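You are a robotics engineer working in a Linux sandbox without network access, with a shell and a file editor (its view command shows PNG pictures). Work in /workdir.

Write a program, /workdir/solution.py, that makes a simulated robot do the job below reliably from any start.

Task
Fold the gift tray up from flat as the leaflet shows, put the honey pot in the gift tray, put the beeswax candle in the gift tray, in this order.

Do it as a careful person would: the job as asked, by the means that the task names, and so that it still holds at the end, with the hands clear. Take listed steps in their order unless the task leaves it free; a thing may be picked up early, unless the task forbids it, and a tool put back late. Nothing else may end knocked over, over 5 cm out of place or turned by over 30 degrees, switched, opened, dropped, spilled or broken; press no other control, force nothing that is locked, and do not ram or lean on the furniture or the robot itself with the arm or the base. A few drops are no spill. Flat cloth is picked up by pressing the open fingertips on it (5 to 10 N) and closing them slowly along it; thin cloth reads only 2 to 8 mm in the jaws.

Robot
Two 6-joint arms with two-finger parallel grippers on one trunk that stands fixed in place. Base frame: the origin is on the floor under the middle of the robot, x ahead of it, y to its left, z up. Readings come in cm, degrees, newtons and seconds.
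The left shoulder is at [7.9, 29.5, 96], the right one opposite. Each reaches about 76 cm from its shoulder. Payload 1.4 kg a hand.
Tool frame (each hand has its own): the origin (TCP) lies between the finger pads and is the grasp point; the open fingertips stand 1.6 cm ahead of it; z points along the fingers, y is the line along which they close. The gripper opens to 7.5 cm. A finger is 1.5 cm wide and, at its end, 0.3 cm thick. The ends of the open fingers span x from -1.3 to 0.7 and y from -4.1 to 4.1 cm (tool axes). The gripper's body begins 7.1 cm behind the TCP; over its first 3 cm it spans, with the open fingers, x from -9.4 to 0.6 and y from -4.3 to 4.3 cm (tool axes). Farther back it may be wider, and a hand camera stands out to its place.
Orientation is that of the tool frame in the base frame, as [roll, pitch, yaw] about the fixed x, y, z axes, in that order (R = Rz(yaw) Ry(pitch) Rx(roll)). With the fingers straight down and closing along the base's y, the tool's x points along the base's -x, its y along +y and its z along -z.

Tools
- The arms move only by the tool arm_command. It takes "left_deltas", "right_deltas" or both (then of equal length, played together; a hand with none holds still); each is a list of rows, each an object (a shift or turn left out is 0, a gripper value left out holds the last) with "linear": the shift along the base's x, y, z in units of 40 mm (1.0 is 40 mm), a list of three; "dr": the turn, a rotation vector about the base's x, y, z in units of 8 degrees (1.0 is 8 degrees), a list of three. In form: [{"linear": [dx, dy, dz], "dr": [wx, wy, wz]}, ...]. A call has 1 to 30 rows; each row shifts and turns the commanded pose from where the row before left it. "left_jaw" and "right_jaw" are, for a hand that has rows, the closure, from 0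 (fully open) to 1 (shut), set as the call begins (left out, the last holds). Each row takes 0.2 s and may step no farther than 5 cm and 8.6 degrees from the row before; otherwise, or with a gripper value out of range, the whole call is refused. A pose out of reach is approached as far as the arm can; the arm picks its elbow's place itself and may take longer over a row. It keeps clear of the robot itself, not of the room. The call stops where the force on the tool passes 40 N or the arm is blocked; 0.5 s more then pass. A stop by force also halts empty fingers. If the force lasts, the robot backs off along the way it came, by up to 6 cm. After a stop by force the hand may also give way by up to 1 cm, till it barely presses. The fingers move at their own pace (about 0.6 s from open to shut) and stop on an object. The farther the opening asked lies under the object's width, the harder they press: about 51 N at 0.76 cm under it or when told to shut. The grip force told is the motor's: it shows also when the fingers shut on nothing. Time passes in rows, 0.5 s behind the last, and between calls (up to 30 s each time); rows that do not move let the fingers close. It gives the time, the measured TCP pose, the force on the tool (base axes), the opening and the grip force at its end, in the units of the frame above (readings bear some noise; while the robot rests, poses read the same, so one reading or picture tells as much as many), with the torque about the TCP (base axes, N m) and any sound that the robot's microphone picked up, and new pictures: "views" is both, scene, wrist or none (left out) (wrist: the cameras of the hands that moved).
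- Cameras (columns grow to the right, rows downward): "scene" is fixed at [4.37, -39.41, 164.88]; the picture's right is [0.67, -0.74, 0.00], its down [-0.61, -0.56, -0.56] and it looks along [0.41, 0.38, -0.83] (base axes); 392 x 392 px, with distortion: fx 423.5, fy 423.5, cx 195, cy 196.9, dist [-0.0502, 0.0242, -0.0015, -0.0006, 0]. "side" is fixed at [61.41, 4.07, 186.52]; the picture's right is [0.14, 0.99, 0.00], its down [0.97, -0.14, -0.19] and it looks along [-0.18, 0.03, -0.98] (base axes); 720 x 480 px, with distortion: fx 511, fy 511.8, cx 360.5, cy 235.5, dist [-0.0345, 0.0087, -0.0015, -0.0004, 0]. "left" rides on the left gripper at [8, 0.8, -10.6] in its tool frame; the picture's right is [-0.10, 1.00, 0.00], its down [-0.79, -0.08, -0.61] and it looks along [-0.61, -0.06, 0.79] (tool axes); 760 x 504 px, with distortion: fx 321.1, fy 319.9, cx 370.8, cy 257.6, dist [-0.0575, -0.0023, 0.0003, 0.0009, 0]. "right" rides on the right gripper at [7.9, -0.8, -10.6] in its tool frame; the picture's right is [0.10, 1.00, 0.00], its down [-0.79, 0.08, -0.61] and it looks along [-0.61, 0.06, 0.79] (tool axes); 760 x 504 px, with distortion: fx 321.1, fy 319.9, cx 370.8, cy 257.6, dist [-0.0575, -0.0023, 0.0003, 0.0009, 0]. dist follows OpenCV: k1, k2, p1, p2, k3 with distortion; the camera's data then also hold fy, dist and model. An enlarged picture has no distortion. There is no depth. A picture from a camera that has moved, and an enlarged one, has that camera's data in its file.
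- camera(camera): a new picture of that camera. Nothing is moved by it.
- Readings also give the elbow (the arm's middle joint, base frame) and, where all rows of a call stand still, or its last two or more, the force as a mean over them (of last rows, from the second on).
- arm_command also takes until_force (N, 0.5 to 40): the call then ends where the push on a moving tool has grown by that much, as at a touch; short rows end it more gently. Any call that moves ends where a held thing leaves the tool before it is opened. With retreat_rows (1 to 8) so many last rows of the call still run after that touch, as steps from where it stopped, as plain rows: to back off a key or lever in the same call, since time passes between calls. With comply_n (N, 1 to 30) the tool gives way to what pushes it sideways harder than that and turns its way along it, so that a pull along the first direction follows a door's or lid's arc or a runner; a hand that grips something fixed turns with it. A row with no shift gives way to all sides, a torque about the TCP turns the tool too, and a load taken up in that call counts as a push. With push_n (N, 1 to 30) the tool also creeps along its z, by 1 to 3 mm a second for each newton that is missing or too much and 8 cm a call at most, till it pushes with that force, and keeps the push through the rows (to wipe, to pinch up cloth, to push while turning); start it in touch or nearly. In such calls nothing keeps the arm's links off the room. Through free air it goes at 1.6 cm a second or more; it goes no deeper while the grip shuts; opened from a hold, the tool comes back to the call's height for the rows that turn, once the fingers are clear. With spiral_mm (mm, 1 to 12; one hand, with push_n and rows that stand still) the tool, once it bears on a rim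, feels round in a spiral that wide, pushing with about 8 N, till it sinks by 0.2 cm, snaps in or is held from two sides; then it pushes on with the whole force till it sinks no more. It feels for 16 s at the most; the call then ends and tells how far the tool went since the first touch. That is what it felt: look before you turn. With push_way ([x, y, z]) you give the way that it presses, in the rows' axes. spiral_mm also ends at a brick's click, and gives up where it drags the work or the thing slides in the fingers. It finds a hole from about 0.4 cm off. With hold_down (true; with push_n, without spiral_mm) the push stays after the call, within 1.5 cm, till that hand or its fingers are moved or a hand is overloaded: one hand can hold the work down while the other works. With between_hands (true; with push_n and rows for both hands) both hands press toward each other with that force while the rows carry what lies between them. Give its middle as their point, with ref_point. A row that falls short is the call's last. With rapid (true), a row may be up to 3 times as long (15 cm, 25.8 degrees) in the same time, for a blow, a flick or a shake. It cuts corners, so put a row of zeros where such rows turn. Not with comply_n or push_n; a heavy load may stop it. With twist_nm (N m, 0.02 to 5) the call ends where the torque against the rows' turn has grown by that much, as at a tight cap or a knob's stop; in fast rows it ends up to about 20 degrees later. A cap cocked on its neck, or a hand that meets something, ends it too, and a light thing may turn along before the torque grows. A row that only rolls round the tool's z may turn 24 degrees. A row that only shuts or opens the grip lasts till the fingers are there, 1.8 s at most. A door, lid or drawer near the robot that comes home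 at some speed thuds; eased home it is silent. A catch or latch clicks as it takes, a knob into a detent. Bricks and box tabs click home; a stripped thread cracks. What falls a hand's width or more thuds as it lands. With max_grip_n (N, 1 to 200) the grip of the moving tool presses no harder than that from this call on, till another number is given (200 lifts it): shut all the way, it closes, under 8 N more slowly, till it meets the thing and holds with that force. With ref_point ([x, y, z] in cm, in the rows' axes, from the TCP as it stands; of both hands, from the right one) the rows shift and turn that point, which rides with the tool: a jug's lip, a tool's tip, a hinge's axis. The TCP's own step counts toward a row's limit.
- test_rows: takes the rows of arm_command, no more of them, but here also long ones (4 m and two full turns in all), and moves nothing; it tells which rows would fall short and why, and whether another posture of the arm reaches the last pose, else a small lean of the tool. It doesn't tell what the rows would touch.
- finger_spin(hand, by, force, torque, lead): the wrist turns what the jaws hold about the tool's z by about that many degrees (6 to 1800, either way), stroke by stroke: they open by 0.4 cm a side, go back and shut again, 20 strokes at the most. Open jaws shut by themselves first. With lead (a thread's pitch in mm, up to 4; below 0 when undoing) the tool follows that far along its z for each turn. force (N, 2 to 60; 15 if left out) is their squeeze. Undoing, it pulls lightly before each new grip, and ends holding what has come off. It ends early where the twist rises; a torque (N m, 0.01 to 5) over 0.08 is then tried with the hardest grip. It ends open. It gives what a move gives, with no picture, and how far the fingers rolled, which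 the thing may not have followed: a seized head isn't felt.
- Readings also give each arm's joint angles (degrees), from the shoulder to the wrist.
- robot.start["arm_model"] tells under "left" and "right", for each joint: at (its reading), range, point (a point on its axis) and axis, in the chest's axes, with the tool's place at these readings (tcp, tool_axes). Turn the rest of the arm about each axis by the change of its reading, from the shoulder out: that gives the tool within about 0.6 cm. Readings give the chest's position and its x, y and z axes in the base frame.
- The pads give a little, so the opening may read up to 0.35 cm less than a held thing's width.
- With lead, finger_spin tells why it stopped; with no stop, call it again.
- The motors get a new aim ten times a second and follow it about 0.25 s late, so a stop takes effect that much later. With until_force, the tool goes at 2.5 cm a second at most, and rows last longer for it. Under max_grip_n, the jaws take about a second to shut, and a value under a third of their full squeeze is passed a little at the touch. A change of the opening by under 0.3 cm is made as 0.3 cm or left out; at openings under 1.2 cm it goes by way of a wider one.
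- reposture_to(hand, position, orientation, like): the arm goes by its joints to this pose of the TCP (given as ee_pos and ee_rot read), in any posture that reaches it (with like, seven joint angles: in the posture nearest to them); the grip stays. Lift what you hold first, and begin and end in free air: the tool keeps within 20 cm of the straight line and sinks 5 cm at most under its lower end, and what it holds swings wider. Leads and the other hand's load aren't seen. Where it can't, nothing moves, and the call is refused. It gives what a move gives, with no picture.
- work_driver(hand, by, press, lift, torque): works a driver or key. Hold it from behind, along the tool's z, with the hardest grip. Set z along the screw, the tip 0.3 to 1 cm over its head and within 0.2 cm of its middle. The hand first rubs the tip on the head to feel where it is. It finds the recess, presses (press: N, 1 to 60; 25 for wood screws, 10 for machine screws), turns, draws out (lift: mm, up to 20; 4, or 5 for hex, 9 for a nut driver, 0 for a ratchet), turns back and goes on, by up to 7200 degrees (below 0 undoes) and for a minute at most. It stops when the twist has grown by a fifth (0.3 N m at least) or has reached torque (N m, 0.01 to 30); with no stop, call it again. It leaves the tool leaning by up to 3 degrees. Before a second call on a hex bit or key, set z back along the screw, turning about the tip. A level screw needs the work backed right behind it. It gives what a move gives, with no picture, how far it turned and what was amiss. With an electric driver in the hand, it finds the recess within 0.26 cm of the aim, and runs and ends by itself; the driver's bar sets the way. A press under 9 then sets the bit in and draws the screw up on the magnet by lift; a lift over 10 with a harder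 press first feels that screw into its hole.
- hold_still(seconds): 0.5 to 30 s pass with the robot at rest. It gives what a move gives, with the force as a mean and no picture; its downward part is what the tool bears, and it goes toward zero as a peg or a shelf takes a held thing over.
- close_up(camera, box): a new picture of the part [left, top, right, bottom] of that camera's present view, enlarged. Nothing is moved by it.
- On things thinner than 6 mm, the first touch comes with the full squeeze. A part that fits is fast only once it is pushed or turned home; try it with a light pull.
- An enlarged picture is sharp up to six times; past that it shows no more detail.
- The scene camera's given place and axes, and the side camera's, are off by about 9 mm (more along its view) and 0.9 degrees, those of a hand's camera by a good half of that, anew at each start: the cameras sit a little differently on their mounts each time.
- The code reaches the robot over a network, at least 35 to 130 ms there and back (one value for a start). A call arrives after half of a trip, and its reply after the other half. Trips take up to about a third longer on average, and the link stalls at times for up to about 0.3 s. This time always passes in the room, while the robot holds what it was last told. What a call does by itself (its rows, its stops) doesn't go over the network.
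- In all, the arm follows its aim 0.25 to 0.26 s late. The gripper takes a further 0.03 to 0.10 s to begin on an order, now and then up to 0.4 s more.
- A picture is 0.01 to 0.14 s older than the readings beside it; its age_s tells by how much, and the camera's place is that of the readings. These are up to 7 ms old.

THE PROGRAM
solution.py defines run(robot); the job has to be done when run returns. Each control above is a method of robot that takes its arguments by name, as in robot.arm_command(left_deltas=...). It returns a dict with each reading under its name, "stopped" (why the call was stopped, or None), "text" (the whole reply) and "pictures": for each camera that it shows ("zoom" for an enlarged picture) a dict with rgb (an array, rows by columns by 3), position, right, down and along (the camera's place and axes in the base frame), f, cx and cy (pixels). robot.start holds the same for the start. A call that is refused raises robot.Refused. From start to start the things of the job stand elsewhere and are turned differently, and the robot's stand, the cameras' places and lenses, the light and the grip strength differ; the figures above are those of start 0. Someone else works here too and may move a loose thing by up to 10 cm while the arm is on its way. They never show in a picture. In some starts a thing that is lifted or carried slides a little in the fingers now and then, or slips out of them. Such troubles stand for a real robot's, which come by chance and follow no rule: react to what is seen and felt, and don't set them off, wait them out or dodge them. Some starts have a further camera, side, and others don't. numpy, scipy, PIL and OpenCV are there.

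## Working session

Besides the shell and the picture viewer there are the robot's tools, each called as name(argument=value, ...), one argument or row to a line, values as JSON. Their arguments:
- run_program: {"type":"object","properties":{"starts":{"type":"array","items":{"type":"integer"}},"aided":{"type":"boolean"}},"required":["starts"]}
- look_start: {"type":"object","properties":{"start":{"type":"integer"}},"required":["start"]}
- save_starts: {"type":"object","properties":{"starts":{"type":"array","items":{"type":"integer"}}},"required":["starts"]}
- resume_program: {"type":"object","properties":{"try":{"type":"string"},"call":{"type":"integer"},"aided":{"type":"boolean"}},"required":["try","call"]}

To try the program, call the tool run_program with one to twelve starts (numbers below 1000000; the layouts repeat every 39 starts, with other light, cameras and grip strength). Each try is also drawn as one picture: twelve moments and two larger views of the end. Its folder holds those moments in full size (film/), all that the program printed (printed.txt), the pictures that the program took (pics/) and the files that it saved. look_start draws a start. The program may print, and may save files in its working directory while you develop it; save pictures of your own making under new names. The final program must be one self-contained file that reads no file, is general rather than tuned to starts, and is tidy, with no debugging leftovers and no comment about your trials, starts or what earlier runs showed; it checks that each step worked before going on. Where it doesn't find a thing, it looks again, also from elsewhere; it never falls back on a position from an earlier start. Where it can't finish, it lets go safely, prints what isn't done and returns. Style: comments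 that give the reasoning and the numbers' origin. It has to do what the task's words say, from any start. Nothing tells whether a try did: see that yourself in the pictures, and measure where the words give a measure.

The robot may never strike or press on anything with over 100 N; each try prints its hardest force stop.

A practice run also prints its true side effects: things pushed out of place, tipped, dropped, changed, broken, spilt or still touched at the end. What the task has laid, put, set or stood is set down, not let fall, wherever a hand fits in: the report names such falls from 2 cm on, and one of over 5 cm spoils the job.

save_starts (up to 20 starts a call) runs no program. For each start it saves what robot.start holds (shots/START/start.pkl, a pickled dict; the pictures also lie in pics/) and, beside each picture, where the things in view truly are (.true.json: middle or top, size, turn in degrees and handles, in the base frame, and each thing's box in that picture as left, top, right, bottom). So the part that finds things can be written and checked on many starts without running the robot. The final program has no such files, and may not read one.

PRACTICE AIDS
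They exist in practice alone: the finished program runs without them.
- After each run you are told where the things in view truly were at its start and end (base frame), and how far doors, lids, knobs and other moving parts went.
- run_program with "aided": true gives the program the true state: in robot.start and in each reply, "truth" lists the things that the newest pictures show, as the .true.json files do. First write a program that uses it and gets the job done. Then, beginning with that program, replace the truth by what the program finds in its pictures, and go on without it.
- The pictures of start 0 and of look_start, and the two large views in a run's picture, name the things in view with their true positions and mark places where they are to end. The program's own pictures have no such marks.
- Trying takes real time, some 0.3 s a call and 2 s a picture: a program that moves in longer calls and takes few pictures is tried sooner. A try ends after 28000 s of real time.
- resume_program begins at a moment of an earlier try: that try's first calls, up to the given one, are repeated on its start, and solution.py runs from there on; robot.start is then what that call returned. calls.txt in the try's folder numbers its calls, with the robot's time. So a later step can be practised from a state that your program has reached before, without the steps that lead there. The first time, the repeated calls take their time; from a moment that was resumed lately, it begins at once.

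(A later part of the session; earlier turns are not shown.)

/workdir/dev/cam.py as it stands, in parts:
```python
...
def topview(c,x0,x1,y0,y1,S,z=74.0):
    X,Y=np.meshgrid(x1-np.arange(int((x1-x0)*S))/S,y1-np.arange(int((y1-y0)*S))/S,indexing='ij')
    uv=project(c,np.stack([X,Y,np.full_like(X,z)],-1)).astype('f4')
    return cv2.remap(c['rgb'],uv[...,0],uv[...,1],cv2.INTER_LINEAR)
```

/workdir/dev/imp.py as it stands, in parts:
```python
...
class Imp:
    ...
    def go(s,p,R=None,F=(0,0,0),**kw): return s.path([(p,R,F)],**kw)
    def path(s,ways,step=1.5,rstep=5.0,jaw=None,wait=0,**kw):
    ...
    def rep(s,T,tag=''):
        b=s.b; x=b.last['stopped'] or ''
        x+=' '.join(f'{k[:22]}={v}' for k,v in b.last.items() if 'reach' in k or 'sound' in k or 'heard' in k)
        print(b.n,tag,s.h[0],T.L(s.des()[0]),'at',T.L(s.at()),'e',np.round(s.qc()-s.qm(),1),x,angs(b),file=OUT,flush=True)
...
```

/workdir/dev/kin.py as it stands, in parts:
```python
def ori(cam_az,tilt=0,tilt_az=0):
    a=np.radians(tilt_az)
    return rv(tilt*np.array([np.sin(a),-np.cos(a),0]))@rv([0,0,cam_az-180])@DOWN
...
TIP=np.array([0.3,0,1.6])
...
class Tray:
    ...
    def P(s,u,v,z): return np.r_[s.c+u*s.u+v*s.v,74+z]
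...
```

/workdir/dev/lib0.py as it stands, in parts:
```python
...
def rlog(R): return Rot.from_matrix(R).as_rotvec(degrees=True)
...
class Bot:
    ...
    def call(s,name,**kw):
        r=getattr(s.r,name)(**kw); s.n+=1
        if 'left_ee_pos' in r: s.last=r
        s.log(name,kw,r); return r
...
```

View /workdir/v.png

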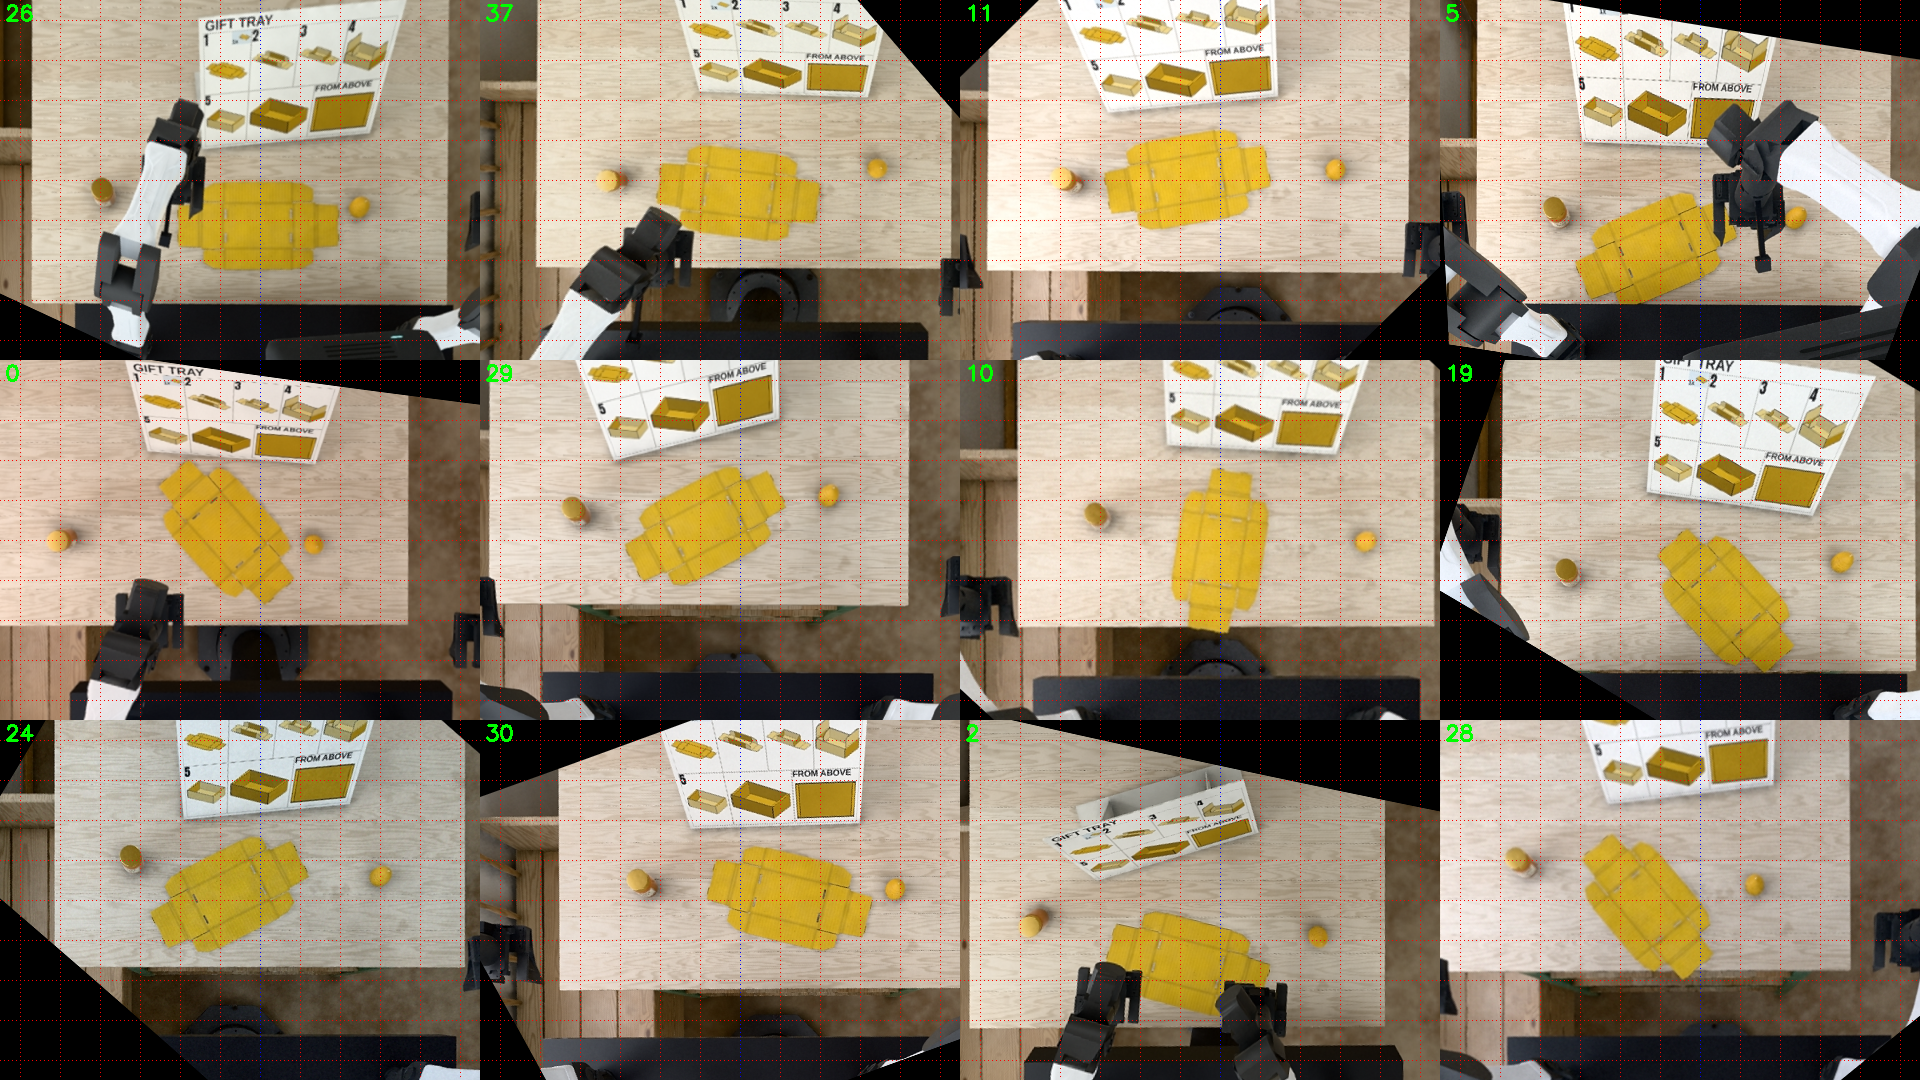

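```bash
cd /workdir && ls && cat dev/lib0.py dev/kin.py dev/imp.py dev/cam.py
```

```text
dev
geo.py
last.sh
m_scene.png
m_side.png
mont.py
out.txt
pics
rect.png
rect.py
runs
shots
solution.py
start0
summ.py
t.py
txt.py
v.png
import numpy as np, pickle, time
from PIL import Image
from scipy.spatial.transform import Rotation as Rot
def rpy(a): return Rot.from_euler('xyz',a,degrees=True).as_matrix()
def rv(v): return Rot.from_rotvec(np.asarray(v,float),degrees=True).as_matrix()
def rlog(R): return Rot.from_matrix(R).as_rotvec(degrees=True)
DOWN=np.diag([-1.,1,-1])
LOG=[]
class Bot:
    def __init__(s,robot):
        s.r=robot; s.last=robot.start; s.cmd={}
        for h in('left','right'): s.cmd[h]=s.pose(h)
        s.n=0
        s.log('start',{},robot.start)
    def log(s,name,kw,r):
        d={k:v for k,v in r.items() if k!='pictures'}
        d['cams']={c:{a:b for a,b in p.items() if a!='rgb'} for c,p in r.get('pictures',{}).items()}
        for c,p in r.get('pictures',{}).items(): Image.fromarray(p['rgb']).save(f'p{s.n:03d}_{c}.png')
        d['call']=name; d['kw']=kw; d['n']=s.n; d['cmd']={h:(p.copy(),R.copy()) for h,(p,R) in s.cmd.items()}
        LOG.append(d); pickle.dump(LOG,open('log.pkl','wb'))
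    def call(s,name,**kw):
        r=getattr(s.r,name)(**kw); s.n+=1
        if 'left_ee_pos' in r: s.last=r
        s.log(name,kw,r); return r
    def pose(s,h): return np.array(s.last[h+'_ee_pos'],float),rpy(s.last[h+'_ee_rot'])
    def rows(s,h,ways,step=2.0,rstep=6.0):
        p,R=s.cmd[h]; out=[]
        for q,Q in ways:
            q=np.array(q,float); Q=R if Q is None else Q
            w=rlog(Q@R.T); n=max(1,int(np.ceil(max(np.linalg.norm(q-p)/step,np.linalg.norm(w)/rstep))))
            out+=[{'linear':((q-p)/n/4).tolist(),'dr':(w/n/8).tolist()}]*n
            p,R=q,Q
        s.cmd[h]=(p,R); return out
    def go(s,h,p,R=None,step=3.0,rstep=7.5,jaw=None,**kw): return s.path(h,[(p,R)],step,rstep,jaw,**kw)
    def path(s,h,ways,step=3.0,rstep=7.5,jaw=None,**kw):
        rows=s.rows(h,ways,step,rstep)
        if jaw is not None: kw[h+'_jaw']=jaw
        for i in range(0,len(rows),30):
            k=dict(kw)
            if i+30<len(rows): k.pop('views',None)
            r=s.call('arm_command',**{h+'_deltas':rows[i:i+30]},**k)
            if r['stopped']: break
        return r
    def show(s,h,tag=''):
        p,R=s.pose(h); c,C=s.cmd[h]; L=s.last
        print(s.n,tag,h[0],'t',L['clock'],'p',p,'err',np.round(p-c,2),np.round(rlog(R@C.T),1),'F',L[h+'_force'],'gap',L[h+'_finger_gap'],L['stopped'] or '')
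def ori(cam_az,tilt=0,tilt_az=0):
    a=np.radians(tilt_az)
    return rv(tilt*np.array([np.sin(a),-np.cos(a),0]))@rv([0,0,cam_az-180])@DOWN
LIM=np.array([[-148,173],[-88,118],[2,175],[-88,88],[2,178],[-118,118]],float)
def ik(h,p,R):
    """returns joints, margin (deg; negative = not reachable), points"""
    s=1 if h=='left' else -1
    W=np.array(p,float)-R@[4.4,0,16.63]
    psi=np.degrees(np.arctan2(W[1]-30*s,W[0]-6))
    phi,a,b=Rot.from_matrix(rv([0,0,-psi])@R@DOWN.T).as_euler('YXZ',degrees=True)
    r=np.hypot(W[0]-6,W[1]-30*s)-2+7.4*np.sin(np.radians(phi)); z=W[2]-96+7.4*np.cos(np.radians(phi))
    d=np.hypot(r,z); L1,L2=26.4,25.224
    if d>L1+L2: return None,-(d-L1-L2)*5
    q2=np.degrees(np.arctan2(r,z)-np.arccos((L1*L1+d*d-L2*L2)/(2*L1*d)))
    q4=180-np.degrees(np.arccos((L1*L1+L2*L2-d*d)/(2*L1*L2)))+13.76
    q=np.array([-s*psi,q2,q4,phi-q2-q4+180,90+s*a,s*b])
    m=min(np.min(q-LIM[:,0]),np.min(LIM[:,1]-q),q4-13.76)
    return q,m
TIP=np.array([0.3,0,1.6])
def truth(b):
    return {t['name'].replace('gift tray ',''):t for t in b.last.get('truth',[])}
def angs(b):
    T=truth(b); g=T.get('gift tray')
    f=lambda n: ('%.0f'%T[n]['now']) if n in T else '?'
    return (f"c{g["centre"]} {g["yaw"]:.0f} t{g["tilt"]}" if g else '')+f" F{f('front wall')} B{f('back wall')} | L e{f('left front ear')},{f('left back ear')} w{f('left outer wall')},{f('left wall top')},{f('left inner wall')} | R e{f('right front ear')},{f('right back ear')} w{f('right outer wall')},{f('right wall top')},{f('right inner wall')}"
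def tipgo(b,h,p,R,tip=TIP,**kw):
    q=np.array(p,float)-R@tip
    m=ik(h,q,R)[1]
    if m<2: print('MARGIN',h,p,m)
    return b.go(h,q,R,**kw)
def tipof(b,h,tip=TIP):
    p,R=b.pose(h); return p+R@tip
class Tray:
    def __init__(s,b):
        g=truth(b)['gift tray']; s.c=np.array(g['centre'][:2]); a=g['yaw']%180
        s.a=a; s.u=np.array([np.cos(np.radians(a)),np.sin(np.radians(a))]); s.v=np.array([s.u[1],-s.u[0]])
    # u: along the tray toward the robot's left, v: away from the robot
    def P(s,u,v,z): return np.r_[s.c+u*s.u+v*s.v,74+z]
    def L(s,p): d=p[:2]-s.c; return np.round([d@s.u,d@s.v,p[2]-74],2)
def rep(b,T,h,tag='',tip=TIP):
    p,R=b.pose(h); c,C=b.cmd[h]
    s=b.last['stopped'] or ''
    s+=' '.join(f'{k}={v}' for k,v in b.last.items() if 'reach' in k or 'sound' in k or 'heard' in k)
    print(b.n,tag,h[0],'cmd',T.L(c+C@tip),'at',T.L(p+R@tip),'F',b.last[h+'_force'],angs(b),s)
KP=np.radians([80,80,80,10,10,10.])
DB=np.array([0.25,1.35,1.0,0.9,0.8,0.7])
def fk(h,q):
    s=1 if h=='left' else -1
    A=rv([0,0,-s*q[0]]); phi=q[1]+q[2]+q[3]-180
    p=np.array([2,0,96.])+rv([0,q[1],0])@[0,0,26.4]+rv([0,q[1]+q[2]-90,0])@[24.5,0,6]+rv([0,phi,0])@[0,0,-7.4]
    R=A@rv([0,phi,0])@rv([s*(q[4]-90),0,0])@rv([0,0,s*q[5]])@DOWN
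    return np.array([6,30*s,0])+A@p+R@[4.4,0,16.63],R
def jac(h,q,tip):
    p,R=fk(h,q); p=p+R@tip; J=np.zeros((3,6))
    for i in range(6):
        d=np.array(q,float); d[i]+=0.01; p2,R2=fk(h,d); J[:,i]=(p2+R2@tip-p)/100/np.radians(0.01)
    return J
class Imp:
    def __init__(s,b,h):
        s.b=b; s.h=h; s.tip=TIP.copy(); s.sync()
    def sync(s):
        p,R=s.b.pose(s.h); s.q=ik(s.h,p,R)[0]; s.F=np.zeros(3); s.sg=np.zeros(6)
    def des(s):
        p,R=fk(s.h,s.q); return p+R@s.tip,R
    def at(s):
        p,R=s.b.pose(s.h); return p+R@s.tip
    def qm(s): return ik(s.h,*s.b.pose(s.h))[0]
    def qc(s): return ik(s.h,*s.b.cmd[s.h])[0]
    def plan(s,ways,step=1.5,rstep=5.0):
        p,R=s.des(); F=s.F; out=[]
        for w in ways:
            q=np.array(w[0],float); Q=R if len(w)<2 or w[1] is None else w[1]; G=np.zeros(3) if len(w)<3 else np.array(w[2],float)
            a=rlog(Q@R.T); n=max(1,int(np.ceil(max(np.linalg.norm(q-p)/step,np.linalg.norm(a)/rstep,np.linalg.norm(G-F)/4))))
            for k in range(1,n+1):
                t=k/n; Rk=rv(a*t)@R; qd,m=ik(s.h,p+(q-p)*t-Rk@s.tip,Rk)
                if m<3: raise RuntimeError(f'margin {s.h} {p+(q-p)*t} {m} {qd}')
                d=qd-s.q; s.sg=np.where(abs(d)>0.01,np.sign(d),s.sg); s.q=qd
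                qc=qd+DB*s.sg+jac(s.h,qd,s.tip).T@(F+(G-F)*t)/KP
                out.append(fk(s.h,qc))
            p,R,F=q,Q,G
        s.F=F
        return s.b.rows(s.h,out,4.9,8.4)
    def go(s,p,R=None,F=(0,0,0),**kw): return s.path([(p,R,F)],**kw)
    def path(s,ways,step=1.5,rstep=5.0,jaw=None,wait=0,**kw):
        rows=s.plan(ways,step,rstep)+[{}]*wait; h=s.h
        if jaw is not None: kw[h+'_jaw']=jaw
        for i in range(0,len(rows),30):
            k=dict(kw)
            if i+30<len(rows): k.pop('views',None)
            r=s.b.call('arm_command',**{h+'_deltas':rows[i:i+30]},**k)
            if r['stopped']: print('STOP',r['stopped']); break
        return r
    def jgo(s,dq,n=1,wait=0,**kw):
        q0=s.qc(); out=[fk(s.h,q0+np.array(dq,float)*k/n) for k in range(1,n+1)]
        return s.b.call('arm_command',**{s.h+'_deltas':s.b.rows(s.h,out,4.9,8.4)+[{}]*wait},**kw)
    def rep(s,T,tag=''):
        b=s.b; x=b.last['stopped'] or ''
        x+=' '.join(f'{k[:22]}={v}' for k,v in b.last.items() if 'reach' in k or 'sound' in k or 'heard' in k)
        print(b.n,tag,s.h[0],T.L(s.des()[0]),'at',T.L(s.at()),'e',np.round(s.qc()-s.qm(),1),x,angs(b),file=OUT,flush=True)
OUT=open('out.txt','w')
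np.set_printoptions(precision=2,suppress=True,linewidth=200)
import cv2
def project(c,P):
    d=np.asarray(P,float)-c['position']; z=d@c['along']; zz=np.maximum(z,1e-3)
    x=d@c['right']/zz; y=d@c['down']/zz
    if 'dist' in c:
        k1,k2,p1,p2,k3=c['dist']; r=np.minimum(x*x+y*y,3.0); g=1+k1*r+k2*r*r+k3*r**3
        x,y=x*g+2*p1*x*y+p2*(r+2*x*x),y*g+p1*(r+2*y*y)+2*p2*x*y
    return np.stack([c['f']*x+c['cx'],c.get('fy',c['f'])*y+c['cy']],-1)
def topview(c,x0,x1,y0,y1,S,z=74.0):
    X,Y=np.meshgrid(x1-np.arange(int((x1-x0)*S))/S,y1-np.arange(int((y1-y0)*S))/S,indexing='ij')
    uv=project(c,np.stack([X,Y,np.full_like(X,z)],-1)).astype('f4')
    return cv2.remap(c['rgb'],uv[...,0],uv[...,1],cv2.INTER_LINEAR)
```

```bash
cd /workdir && cat dev/e6.py && cat mont.py txt.py last.sh && cat shots/37/pics/000_side.true.json | head -c 3500
```

```text
def run(robot):
    b=Bot(robot); T=Tray(b); A=Imp(b,'left'); B=Imp(b,'right')
    var={37.5:(20,1),39.2:(20,0),39.6:(55,0)}[round(T.c[0],1)]
    tilt,jaw=var; print(var,file=OUT)
    Rr=ori(180,10,90)
    B.go(T.P(-18,0,3),Rr,jaw=1,step=3)
    B.go(T.P(-18,0,0.3),Rr,step=0.7)
    B.go(T.P(-18,0,0.3),Rr,[0,0,-8],step=0.7); B.rep(T)
    Rl=ori(T.a+90,tilt,T.a+180); V=-np.r_[T.u,0]; Z=np.array([0,0,1.])
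    sy=-np.sign(Rl[:,1]@V); A.tip=np.array([0.3,sy*3.9*(1-jaw),1.6])
    A.go(T.P(21,0,8),Rl,jaw=jaw,step=3)
    A.go(T.P(21,0,1),Rl,step=1.5,wait=1); A.rep(T)
    A.go(T.P(21,0,-0.3),Rl,step=0.4); A.rep(T)
    b.call('camera',camera='side')
    z0=T.L(A.at())[2]
    e=A.qc()-A.qm()
    A.jgo(-e+[0,1.0,0,0,0,0]); A.rep(T)
    for i in range(4):
        A.jgo([1.1,0,0,0,0,0],2); A.rep(T)
    b.call('close_up',camera='left',box=[130,100,600,400])
    A.jgo([0,-2.3,0,0,0,0],1); A.rep(T)
    for i in range(6):
        A.jgo([0,-0.6,0,0,0,0],1); A.rep(T,[t['centre'][2] for n,t in truth(b).items() if 'inner' in n])
    b.call('camera',camera='left')
    for i in range(4):
        A.jgo([1.5,0,0,0,0,0],2); A.rep(T,[t['centre'][2] for n,t in truth(b).items() if 'inner' in n])
    b.call('camera',camera='left')
import sys,glob
from PIL import Image, ImageDraw
# usage: mont.py run cols scale names...
d=sys.argv[1]
if d=='last': d=sorted(glob.glob('runs/*'),key=lambda s:int(s.split('/')[1].split('_')[0]))[-1]
elif not d.startswith('runs'): d=glob.glob(f'runs/{int(d):03d}_*')[0]
cols=int(sys.argv[2]); sc=float(sys.argv[3]); fs=[]
for n in sys.argv[4:]: fs+=sorted(glob.glob(f'{d}/{n}*.png'))
ims=[Image.open(f).convert('RGB') for f in fs]
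W=int(max(i.width for i in ims)*sc);H=int(max(i.height for i in ims)*sc)
m=Image.new('RGB',(W*min(cols,len(ims)),H*((len(ims)+cols-1)//cols)))
for k,(i,f) in enumerate(zip(ims,fs)):
    s=min(W/i.width,H/i.height); i=i.resize((int(i.width*s),int(i.height*s)),Image.LANCZOS); ImageDraw.Draw(i).text((3,3),f.split('/')[-1],fill=(255,0,0)); m.paste(i,((k%cols)*W,(k//cols)*H))
m.save('v.png'); print(m.size)
import pickle,sys,glob
d=glob.glob(f'runs/{sys.argv[1]}*')[0]
L=pickle.load(open(d+'/log.pkl','rb'))
for n in sys.argv[2:]:
    d=L[int(n)]; t=d['text'].split('\n'); print(n,[l for l in t if not l.startswith(('right_','left_','chest','clock')) and 'allow a turn' not in l], d.get('left_force'),d.get('right_force'))
#!/bin/bash
ls -d /workdir/runs/* | sort -t/ -k4 -n | tail -${1:-1}
{"time_s": 0.0, "things": [{"name": "gift tray", "centre": [46.7, 0.9, 74.1], "size": [17.6, 11.3, 0.3], "yaw": -97.0, "tilt": 0, "foot_top_z": [74.0, 74.3], "box": [350, 223, 428, 299]}, {"name": "honey pot", "centre": [49.7, 31.0, 77.2], "size": [5.2, 5.2, 6.5], "yaw": -93.0, "tilt": 0, "foot_top_z": [74.0, 80.5], "box": [459, 169, 484, 194]}, {"name": "gift tray inside", "top": [47.1, 0.8, 74.3], "size": [13.2, 8.6], "yaw": -97.0}, {"name": "beeswax candle", "centre": [53.0, -33.7, 76.7], "size": [4.6, 4.6, 5.4], "yaw": -105.0, "tilt": 0, "foot_top_z": [74.0, 79.4], "box": [310, 369, 329, 389]}, {"name": "gift tray left front ear", "centre": [39.9, 12.7, 74.1], "handles": [[40.5, 14.6, 74.1]], "moves": "turns", "axis": [0.99, -0.12, 0.0], "pivot": [39.4, 10.3, 74.1], "now": -0.0, "shut_open": [90.0, 0.0], "box": [386, 202, 411, 223]}, {"name": "gift tray front wall", "centre": [38.5, 1.9, 74.1], "moves": "turns", "axis": [0.12, 0.99, 0.0], "pivot": [41.1, 1.5, 74.1], "now": -0.0, "shut_open": [90.0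, 0.0], "box": [339, 209, 399, 266]}, {"name": "gift tray left outer wall", "centre": [48.1, 12.3, 74.1], "moves": "turns", "axis": [0.99, -0.12, 0.0], "pivot": [47.8, 9.6, 74.1], "now": 0.0, "shut_open": [90.0, 0.0], "box": [399, 210, 443, 254]}, {"name": "gift tray left wall top", "centre": [48.5, 15.2, 74.1], "moves": "turns", "axis": [0.99, -0.12, 0.0], "pivot": [48.4, 14.9, 74.1], "now": -0.0, "shut_open": [90.0, 0.0], "box": [415, 210, 443, 240]}, {"name": "gift tray left inner wall", "centre": [48.8, 18.1, 74.1], "handles": [[49.0, 20.0, 74.1]], "moves": "turns", "axis": [0.99, -0.12, 0.0], "pivot": [48.5, 15.6, 74.1], "now": -0.0, "shut_open": [90.0, 0.0], "box": [416, 198, 456, 239]}, {"name": "gift tray right front ear", "centre": [37.3, -9.0, 74.1], "handles": [[37.4, -11.0, 74.1]], "moves": "turns", "axis": [-0.99, 0.12, 0.0], "pivot": [37.4, -6.6, 74.1], "now": -0.0, "shut_open": [90.0, 0.0], "box": [328, 252, 350, 277]}, {"name": "gift tray left back ear", "centre": [56.1, 10.8, 74.1], "handles": [[56.0, 12.8, 74.1]], "moves": "turns", "axis": [0.99, -0.12, 0.0], "pivot": [56.0, 8.3, 74.1], "now": 0.0, "shut_open": [90.0, 0.0], "box": [429, 244, 450, 268]}, {"name": "gift tray right outer wall", "centre": [45.3, -10.6, 74.1], "moves": "turns", "axis": [-0.99, 0.12, 0.0], "pivot": [45.6, -7.9, 74.1], "now": 0.0, "shut_open": [90.0, 0.0], "box": [335, 267, 379, 313]}, {"name": "gift tray back wall", "centre": [55.0, -0.1, 74.1], "moves": "turns", "axis": [-0.12, -0.99, 0.0], "pivot": [52.3, 0.2, 74.1], "now": -0.0, "shut_open": [90.0, 0.0], "box": [380, 255, 441, 313]}, {"name": "gift tray right wall top", "centre": [45.0, -13.5, 74.1], "moves": "turns", "axis": [-0.99, 0.12, 0.0], "pivot": [45.0, -13.2, 74.1], "now": -0.0, "shut_open": [90.0, 0.0], "box": [334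, 281, 363, 313]}, {"name": "gift tray right inner wall", "centre": [44.6, -16.4, 74.1], "handles": [[44.4, -18.2, 74.1]], "moves": "turns", "axis": [-0.99, 0.12, 0.0], "pivot": [44.9, -13.8, 74.1], "now": -0.0, "shut_open": [90.0, 0.0], "box": [321, 283, 361, 326]}, {"name": "gift tray right back ear", "centre": [53.5, -11.0, 74.1], "handles": [[52.9, -12.9, 74.1]], "moves": "turns", "axis": [-0.99, 0.12, 0.0], "pivot": [54.0, -8.6, 74.1], "now": -0.0, "shut_open": [90.0, 0.0], "box": [367, 299, 393, 322]}]}
```

View /workdir/start0/pics/000_side.png

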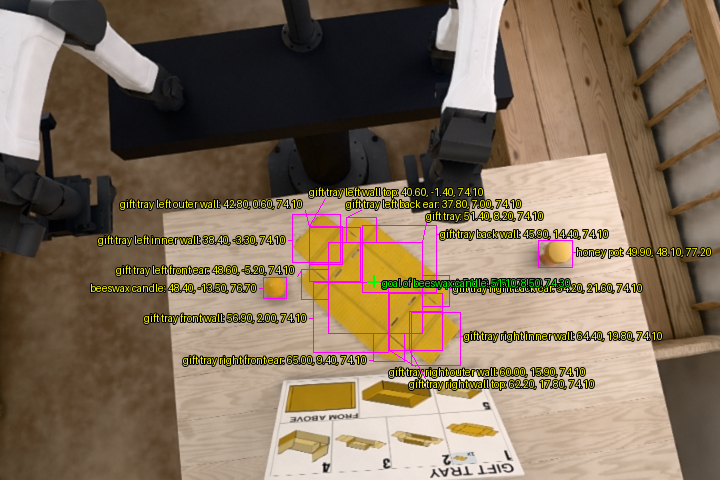

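```bash
cd /workdir && cat > edges.py <<'E'
import pickle,json,numpy as np,cv2
exec(open('dev/cam.py').read())
from PIL import Image,ImageDraw
ims=[]
for s in range(39):
    st=pickle.load(open(f'shots/{s}/start.pkl','rb'))
    c=st['pictures']['side']; c={k:(np.array(v) if isinstance(v,list) else v) for k,v in c.items()}
    im=Image.fromarray(topview(c,0,80,-55,55,2.0)); d=ImageDraw.Draw(im)
    for x in (10,20,30): d.line([(0,(80-x)*2),(12,(80-x)*2)],fill=(255,0,0)); d.line([(208,(80-x)*2),(220,(80-x)*2)],fill=(255,0,0))
    d.text((2,2),str(s),fill=(255,0,0)); ims.append(im)
m=Image.new('RGB',(220*7,160*6))
for k,i in enumerate(ims): m.paste(i,(k%7*220,k//7*160))
m.save('v.png')
E
python3 edges.py
```

```text
(no output)
```

View /workdir/v.png

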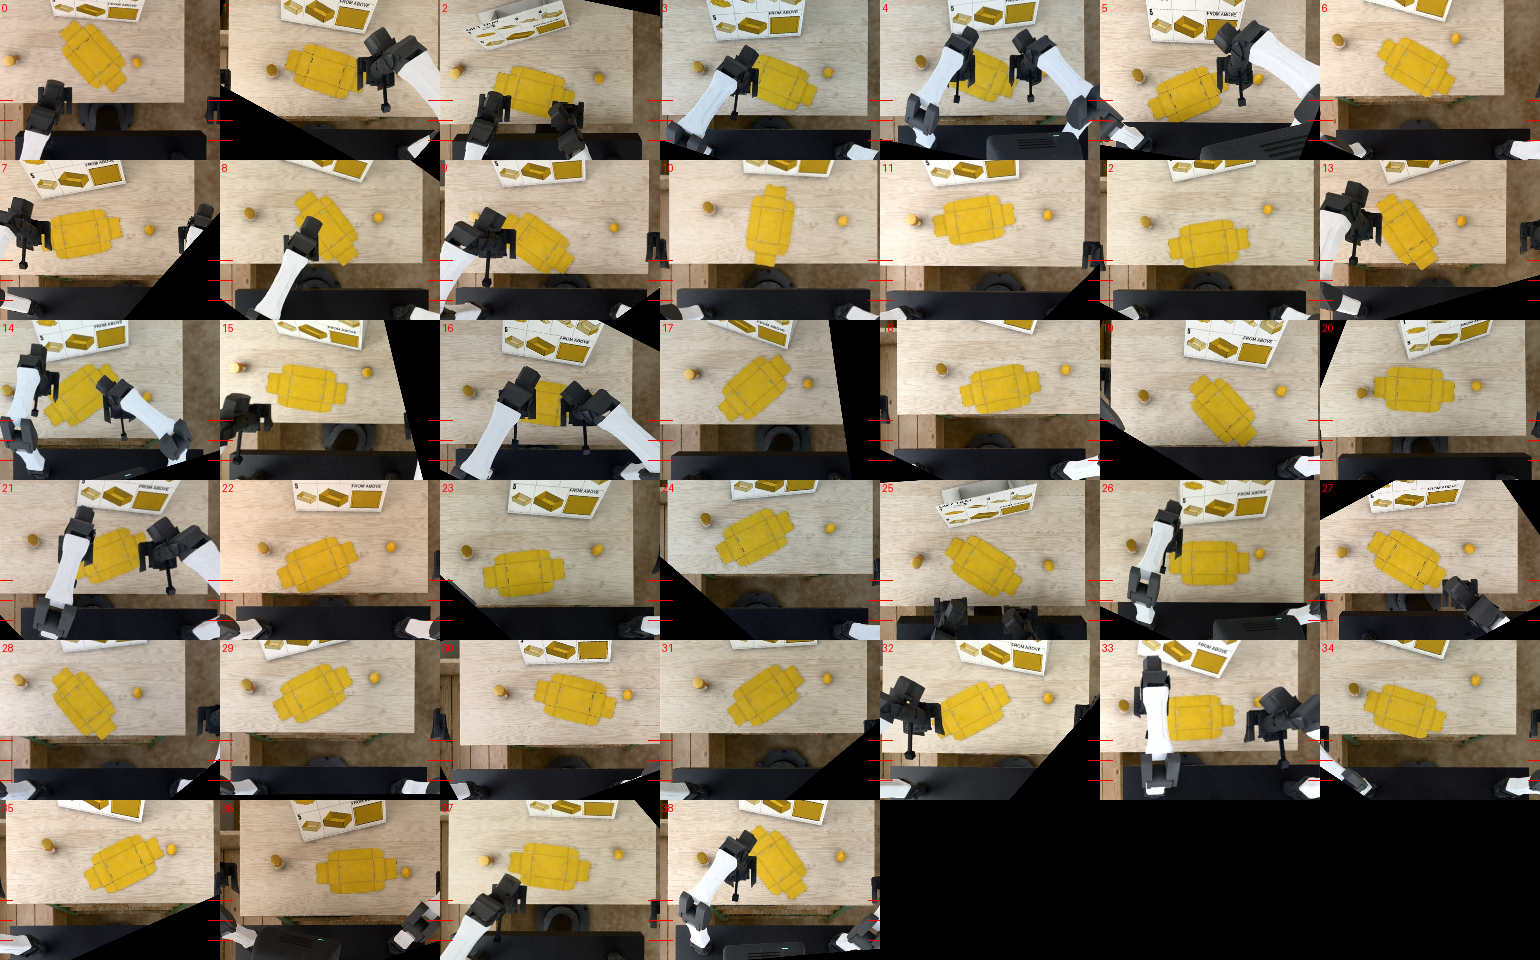

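```bash
cd /workdir && cat > dev/e7.py <<'E'
def probe(b,h,R,y,z,tip):
    p0,R0=b.cmd[h]; p=np.array([34,y,z])-R@tip
    rows=[{'linear':((p-p0)/4).tolist(),'dr':(rlog(R@R0.T)/8).tolist()}]+[{'linear':[-0.25,0,0]}]*29
    r=b.r.test_rows(**{h+'_deltas':rows}); return r['text']
def run(robot):
    b=Bot(robot); T=Tray(b); A=Imp(b,'left'); B=Imp(b,'right'); edge=33.0
    f=open('probe.txt','w')
    for caz,tilt,taz,y in [(90,0,0,-4),(-90,0,0,-4),(180,0,0,-4),(-90,30,0,-4),(-90,45,0,-4),(-90,60,0,-4),(180,45,90,-12),(180,60,90,-12),(180,75,90,-12),(180,45,60,-12),(180,45,90,-18),(90,60,90,-12),(-90,45,90,-12)]:
        print(caz,tilt,taz,y,probe(b,'right',ori(caz,tilt,taz),y,73.5,TIP),file=f,flush=True)
    A.tip=np.array([0.3,0,1.6])
    Ra=ori(T.a+90,0,0)
    A.go(T.P(2,0,4),Ra,jaw=0,step=3,rstep=7)
    A.go(T.P(2,0,0.3),Ra,step=0.7); A.rep(T)
    A.go(T.P(2,0,0.3),Ra,[0,0,-5],step=0.7); A.rep(T)
    Ra=ori(180,0,0)
    A.go([edge+7.5,2,74.3],Ra,[0,0,-5],step=1.0,rstep=3,views='scene'); b.call('camera',camera='side'); A.rep(T)
    A.go([edge+7.5,2,77],Ra,step=1.0,rstep=3,views='both'); A.rep(T)
    T=Tray(b)
    Ra=ori(180,25,-90)
    A.go(T.P(5,1,2),Ra,jaw=1)
    A.go(T.P(5,1,0.3),Ra,step=0.7)
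    A.go(T.P(5,1,0.3),Ra,[0,0,-7],step=0.7); A.rep(T)
    Rb=ori(-90,45,0); sy=-np.sign(Rb[2,1]); B.tip=np.array([0.3,sy*3.75,1.6])
    B.go(T.P(-4,-14,6),Rb,jaw=0,step=3,rstep=7); B.rep(T)
    B.go(T.P(-4,-13,-1.5),Rb,step=1.5); B.rep(T)
    B.go(T.P(-4,-9.5,-1.5),Rb,step=1,views='both'); B.rep(T)
    def arc(a,r=4.0): return T.P(-4,-5.65-r*np.cos(np.radians(a)),r*np.sin(np.radians(a)))
    for a in (0,10,20,30):
        B.go(arc(a),Rb,step=0.5); b.call('camera',camera='side'); B.rep(T,f'up{a}')
        B.go(arc(-12),Rb,step=0.5,wait=2,views='wrist'); B.rep(T,'down')
    for a in (45,60,75,90,105):
        B.path([(arc(x),Rb) for x in range(0,a+1,15)],step=0.7,views='wrist'); B.rep(T,f'up{a}')
        B.path([(arc(x),Rb) for x in range(a-15,-1,-15)],step=0.7,wait=2,views='wrist'); B.rep(T,'down')
    b.call('hold_still',seconds=10); b.call('camera',camera='side'); b.call('arm_command',right_deltas=[{}],views='both'); B.rep(T,'rest')
E
cat dev/lib0.py dev/kin.py dev/imp.py dev/e7.py > solution.py; python3 -c "
import json;print(json.load(open('shots/18/pics/000_side.true.json'))['things'][:4])"
```

```text
[{'name': 'gift tray', 'centre': [45.7, -5.5, 74.1], 'size': [17.6, 11.3, 0.3], 'yaw': 101.0, 'tilt': 0, 'foot_top_z': [74.0, 74.3], 'box': [295, 191, 386, 276]}, {'name': 'honey pot', 'centre': [54.4, 23.1, 77.2], 'size': [5.2, 5.2, 6.5], 'yaw': -56.0, 'tilt': 0, 'foot_top_z': [74.0, 80.5], 'box': [192, 238, 223, 265]}, {'name': 'gift tray inside', 'top': [45.3, -5.5, 74.3], 'size': [13.2, 8.6], 'yaw': 101.0}, {'name': 'beeswax candle', 'centre': [54.9, -38.1, 76.7], 'size': [4.6, 4.6, 5.4], 'yaw': -68.0, 'tilt': 0, 'foot_top_z': [74.0, 79.4], 'box': [436, 128, 458, 150]}]
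```

run_program(
  starts=[18],
  aided=true,
)

```text
start 18: the program crashed; ended at 1 s after 13 calls; force stops 0; side effects: none; picture: runs/010_start18/film.png
truly, at the start (base frame, cm): gift tray middle [45.7, -5.5, 74.1], turned 101.0 degrees; honey pot middle [54.4, 23.1, 77.2], turned -56.0 degrees; gift tray inside top [45.3, -5.5, 74.3], turned 101.0 degrees; beeswax candle middle [54.9, -38.1, 76.7], turned -68.0 degrees; gift tray right inner wall middle [42.2, 11.6, 74.1], turned to -0.0 degrees (shut 90.0, open 0.0); gift tray left inner wall middle [49.1, -22.5, 74.1], turned to -0.0 degrees (shut 90.0, open 0.0); gift tray left back ear middle [39.8, -17.8, 74.1], turned to 0.0 degrees (shut 90.0, open 0.0)
truly, at the end (base frame, cm): gift tray middle [45.7, -5.5, 74.1], turned 101.0 degrees; honey pot middle [54.4, 23.1, 77.2], turned -56.0 degrees; gift tray inside top [45.3, -5.5, 74.3], turned 101.0 degrees; beeswax candle middle [54.9, -38.1, 76.7], turned -68.0 degrees; gift tray right inner wall middle [42.2, 11.6, 74.1], turned to -0.0 degrees (shut 90.0, open 0.0); gift tray left inner wall middle [49.1, -22.5, 74.1], turned to -0.0 degrees (shut 90.0, open 0.0); gift tray left back ear middle [39.8, -17.8, 74.1], turned to 0.0 degrees (shut 90.0, open 0.0)
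truly, parts that move: gift tray right inner wall turns from 90 (shut) to 0 (open) degrees: -0 at the start, -0 to -0 on the way, -0 at the end; gift tray left inner wall turns from 90 (shut) to 0 (open) degrees: -0 at the start, -0 to -0 on the way, -0 at the end; gift tray left back ear turns from 90 (shut) to 0 (open) degrees: 0 at the start, 0 to 0 on the way, 0 at the end
Traceback (most recent call last):
  File "solution.py", line 159, in run
    A.go(T.P(2,0,4),Ra,jaw=0,step=3,rstep=7)
    ~~~~^^^^^^^^^^^^^^^^^^^^^^^^^^^^^^^^^^^^
  File "solution.py", line 129, in go
    def go(s,p,R=None,F=(0,0,0),**kw): return s.path([(p,R,F)],**kw)
                                              ~~~~~~^^^^^^^^^^^^^^^^
  File "solution.py", line 131, in path
    rows=s.plan(ways,step,rstep)+[{}]*wait; h=s.h
         ~~~~~~^^^^^^^^^^^^^^^^^
  File "solution.py", line 122, in plan
    if m<3: raise RuntimeError(f'margin {s.h} {p+(q-p)*t} {m} {qd}')
            ^^^^^^^^^^^^^^^^^^^^^^^^^^^^^^^^^^^^^^^^^^^^^^^^^^^^^^^^
RuntimeError: margin left [45.32 -3.54 78.  ] -8.276576954064172 None
```

```bash
cd /workdir && cut -c1-420 runs/010_start18/probe.txt | grep -v '^$' | head -60
```

```text
90 0 0 -4 right hand would fall short: row 1, 2, 3, 4, 5, 6, 7, 8, 9, 10, 11, 12, 13, 14, 15, 16, 17, 18, 19, 20, 21, 22, 23, 24, 25, 26, 27, 28, 29, 30 (row 1: joint 6 at its end (1 is at the shoulder); short by 3.2 cm and 5.0 degrees; no clear posture reaches the last pose from here)
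-90 0 0 -4 right hand would fall short: row 13, 14, 15, 16, 17, 18, 19, 20, 21, 22, 23, 24, 25, 26, 27, 28, 29, 30 (row 13: the arm would meet the robot's body; short by 0.8 cm and 0.0 degrees; no clear posture reaches the last pose from here)
180 0 0 -4 right hand would fall short: row 11, 12, 13, 14, 15, 16, 17, 18, 19, 20, 21, 22, 23, 24, 25, 26, 27, 28, 29, 30 (row 11: the arm would meet the robot's body; short by 1.1 cm and 0.0 degrees; no clear posture reaches the last pose from here)
-90 30 0 -4 right hand would fall short: row 9, 10, 11, 12, 13, 14, 15, 16, 17, 18, 19, 20, 21, 22, 23, 24, 25, 26, 27, 28, 29, 30 (row 9: the arm would meet the robot's body; short by 0.8 cm and 0.0 degrees; no clear posture reaches the last pose from here)
-90 45 0 -4 right hand would fall short: row 3, 4, 5, 6, 7, 8, 9, 10, 11, 12, 13, 14, 15, 16, 17, 18, 19, 20, 21, 22, 23, 24, 25, 26, 27, 28, 29, 30 (row 3: the arm would meet the robot's body; short by 0.6 cm and 0.0 degrees; no clear posture reaches the last pose from here)
-90 60 0 -4 right hand would fall short: row 1, 2, 3, 4, 5, 6, 7, 8, 9, 10, 11, 12, 13, 14, 15, 16, 17, 18, 19, 20, 21, 22, 23, 24, 25, 26, 27, 28, 29, 30 (row 1: the arm would meet the robot's body; short by 6.7 cm and 13.0 degrees; no clear posture reaches the last pose from here)
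180 45 90 -12 right hand would fall short: row 9, 10, 11, 12, 13, 14, 15, 16, 17, 18, 19, 20, 21, 22, 23, 24, 25, 26, 27, 28, 29, 30 (row 9: the arm would meet the robot's body; short by 0.4 cm and 0.0 degrees; no clear posture reaches the last pose from here)
180 60 90 -12 right hand would fall short: row 9, 10, 11, 12, 13, 14, 15, 16, 17, 18, 19, 20, 21, 22, 23, 24, 25, 26, 27, 28, 29, 30 (row 9: the arm would meet the robot's body; short by 0.4 cm and 0.0 degrees; no clear posture reaches the last pose from here)
180 75 90 -12 right hand would fall short: row 19, 20, 21, 22, 23, 24, 25, 26, 27, 28, 29, 30 (row 19: the arm would meet the robot's body; short by 0.9 cm and 0.0 degrees; no clear posture reaches the last pose from here)
180 45 60 -12 right hand would fall short: row 5, 6, 7, 8, 9, 10, 11, 12, 13, 14, 15, 16, 17, 18, 19, 20, 21, 22, 23, 24, 25, 26, 27, 28, 29, 30 (row 5: the arm would meet the robot's body; short by 0.5 cm and 0.0 degrees; no clear posture reaches the last pose from here)
180 45 90 -18 right hand would fall short: row 9, 10, 11, 12, 13, 14, 15, 16, 17, 18, 19, 20, 21, 22, 23, 24, 25, 26, 27, 28, 29, 30 (row 9: the arm would meet the robot's body; short by 0.4 cm and 0.0 degrees; no clear posture reaches the last pose from here)
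90 60 90 -12 right hand would fall short: row 15, 16, 17, 18, 19, 20, 21, 22, 23, 24, 25, 26, 27, 28, 29, 30 (row 15: the arm would meet the robot's body; short by 0.7 cm and 0.0 degrees; no clear posture reaches the last pose from here)
-90 45 90 -12 right hand would fall short: row 13, 14, 15, 16, 17, 18, 19, 20, 21, 22, 23, 24, 25, 26, 27, 28, 29, 30 (row 13: the arm would meet the robot's body; short by 0.8 cm and 0.0 degrees; no clear posture reaches the last pose from here)
```

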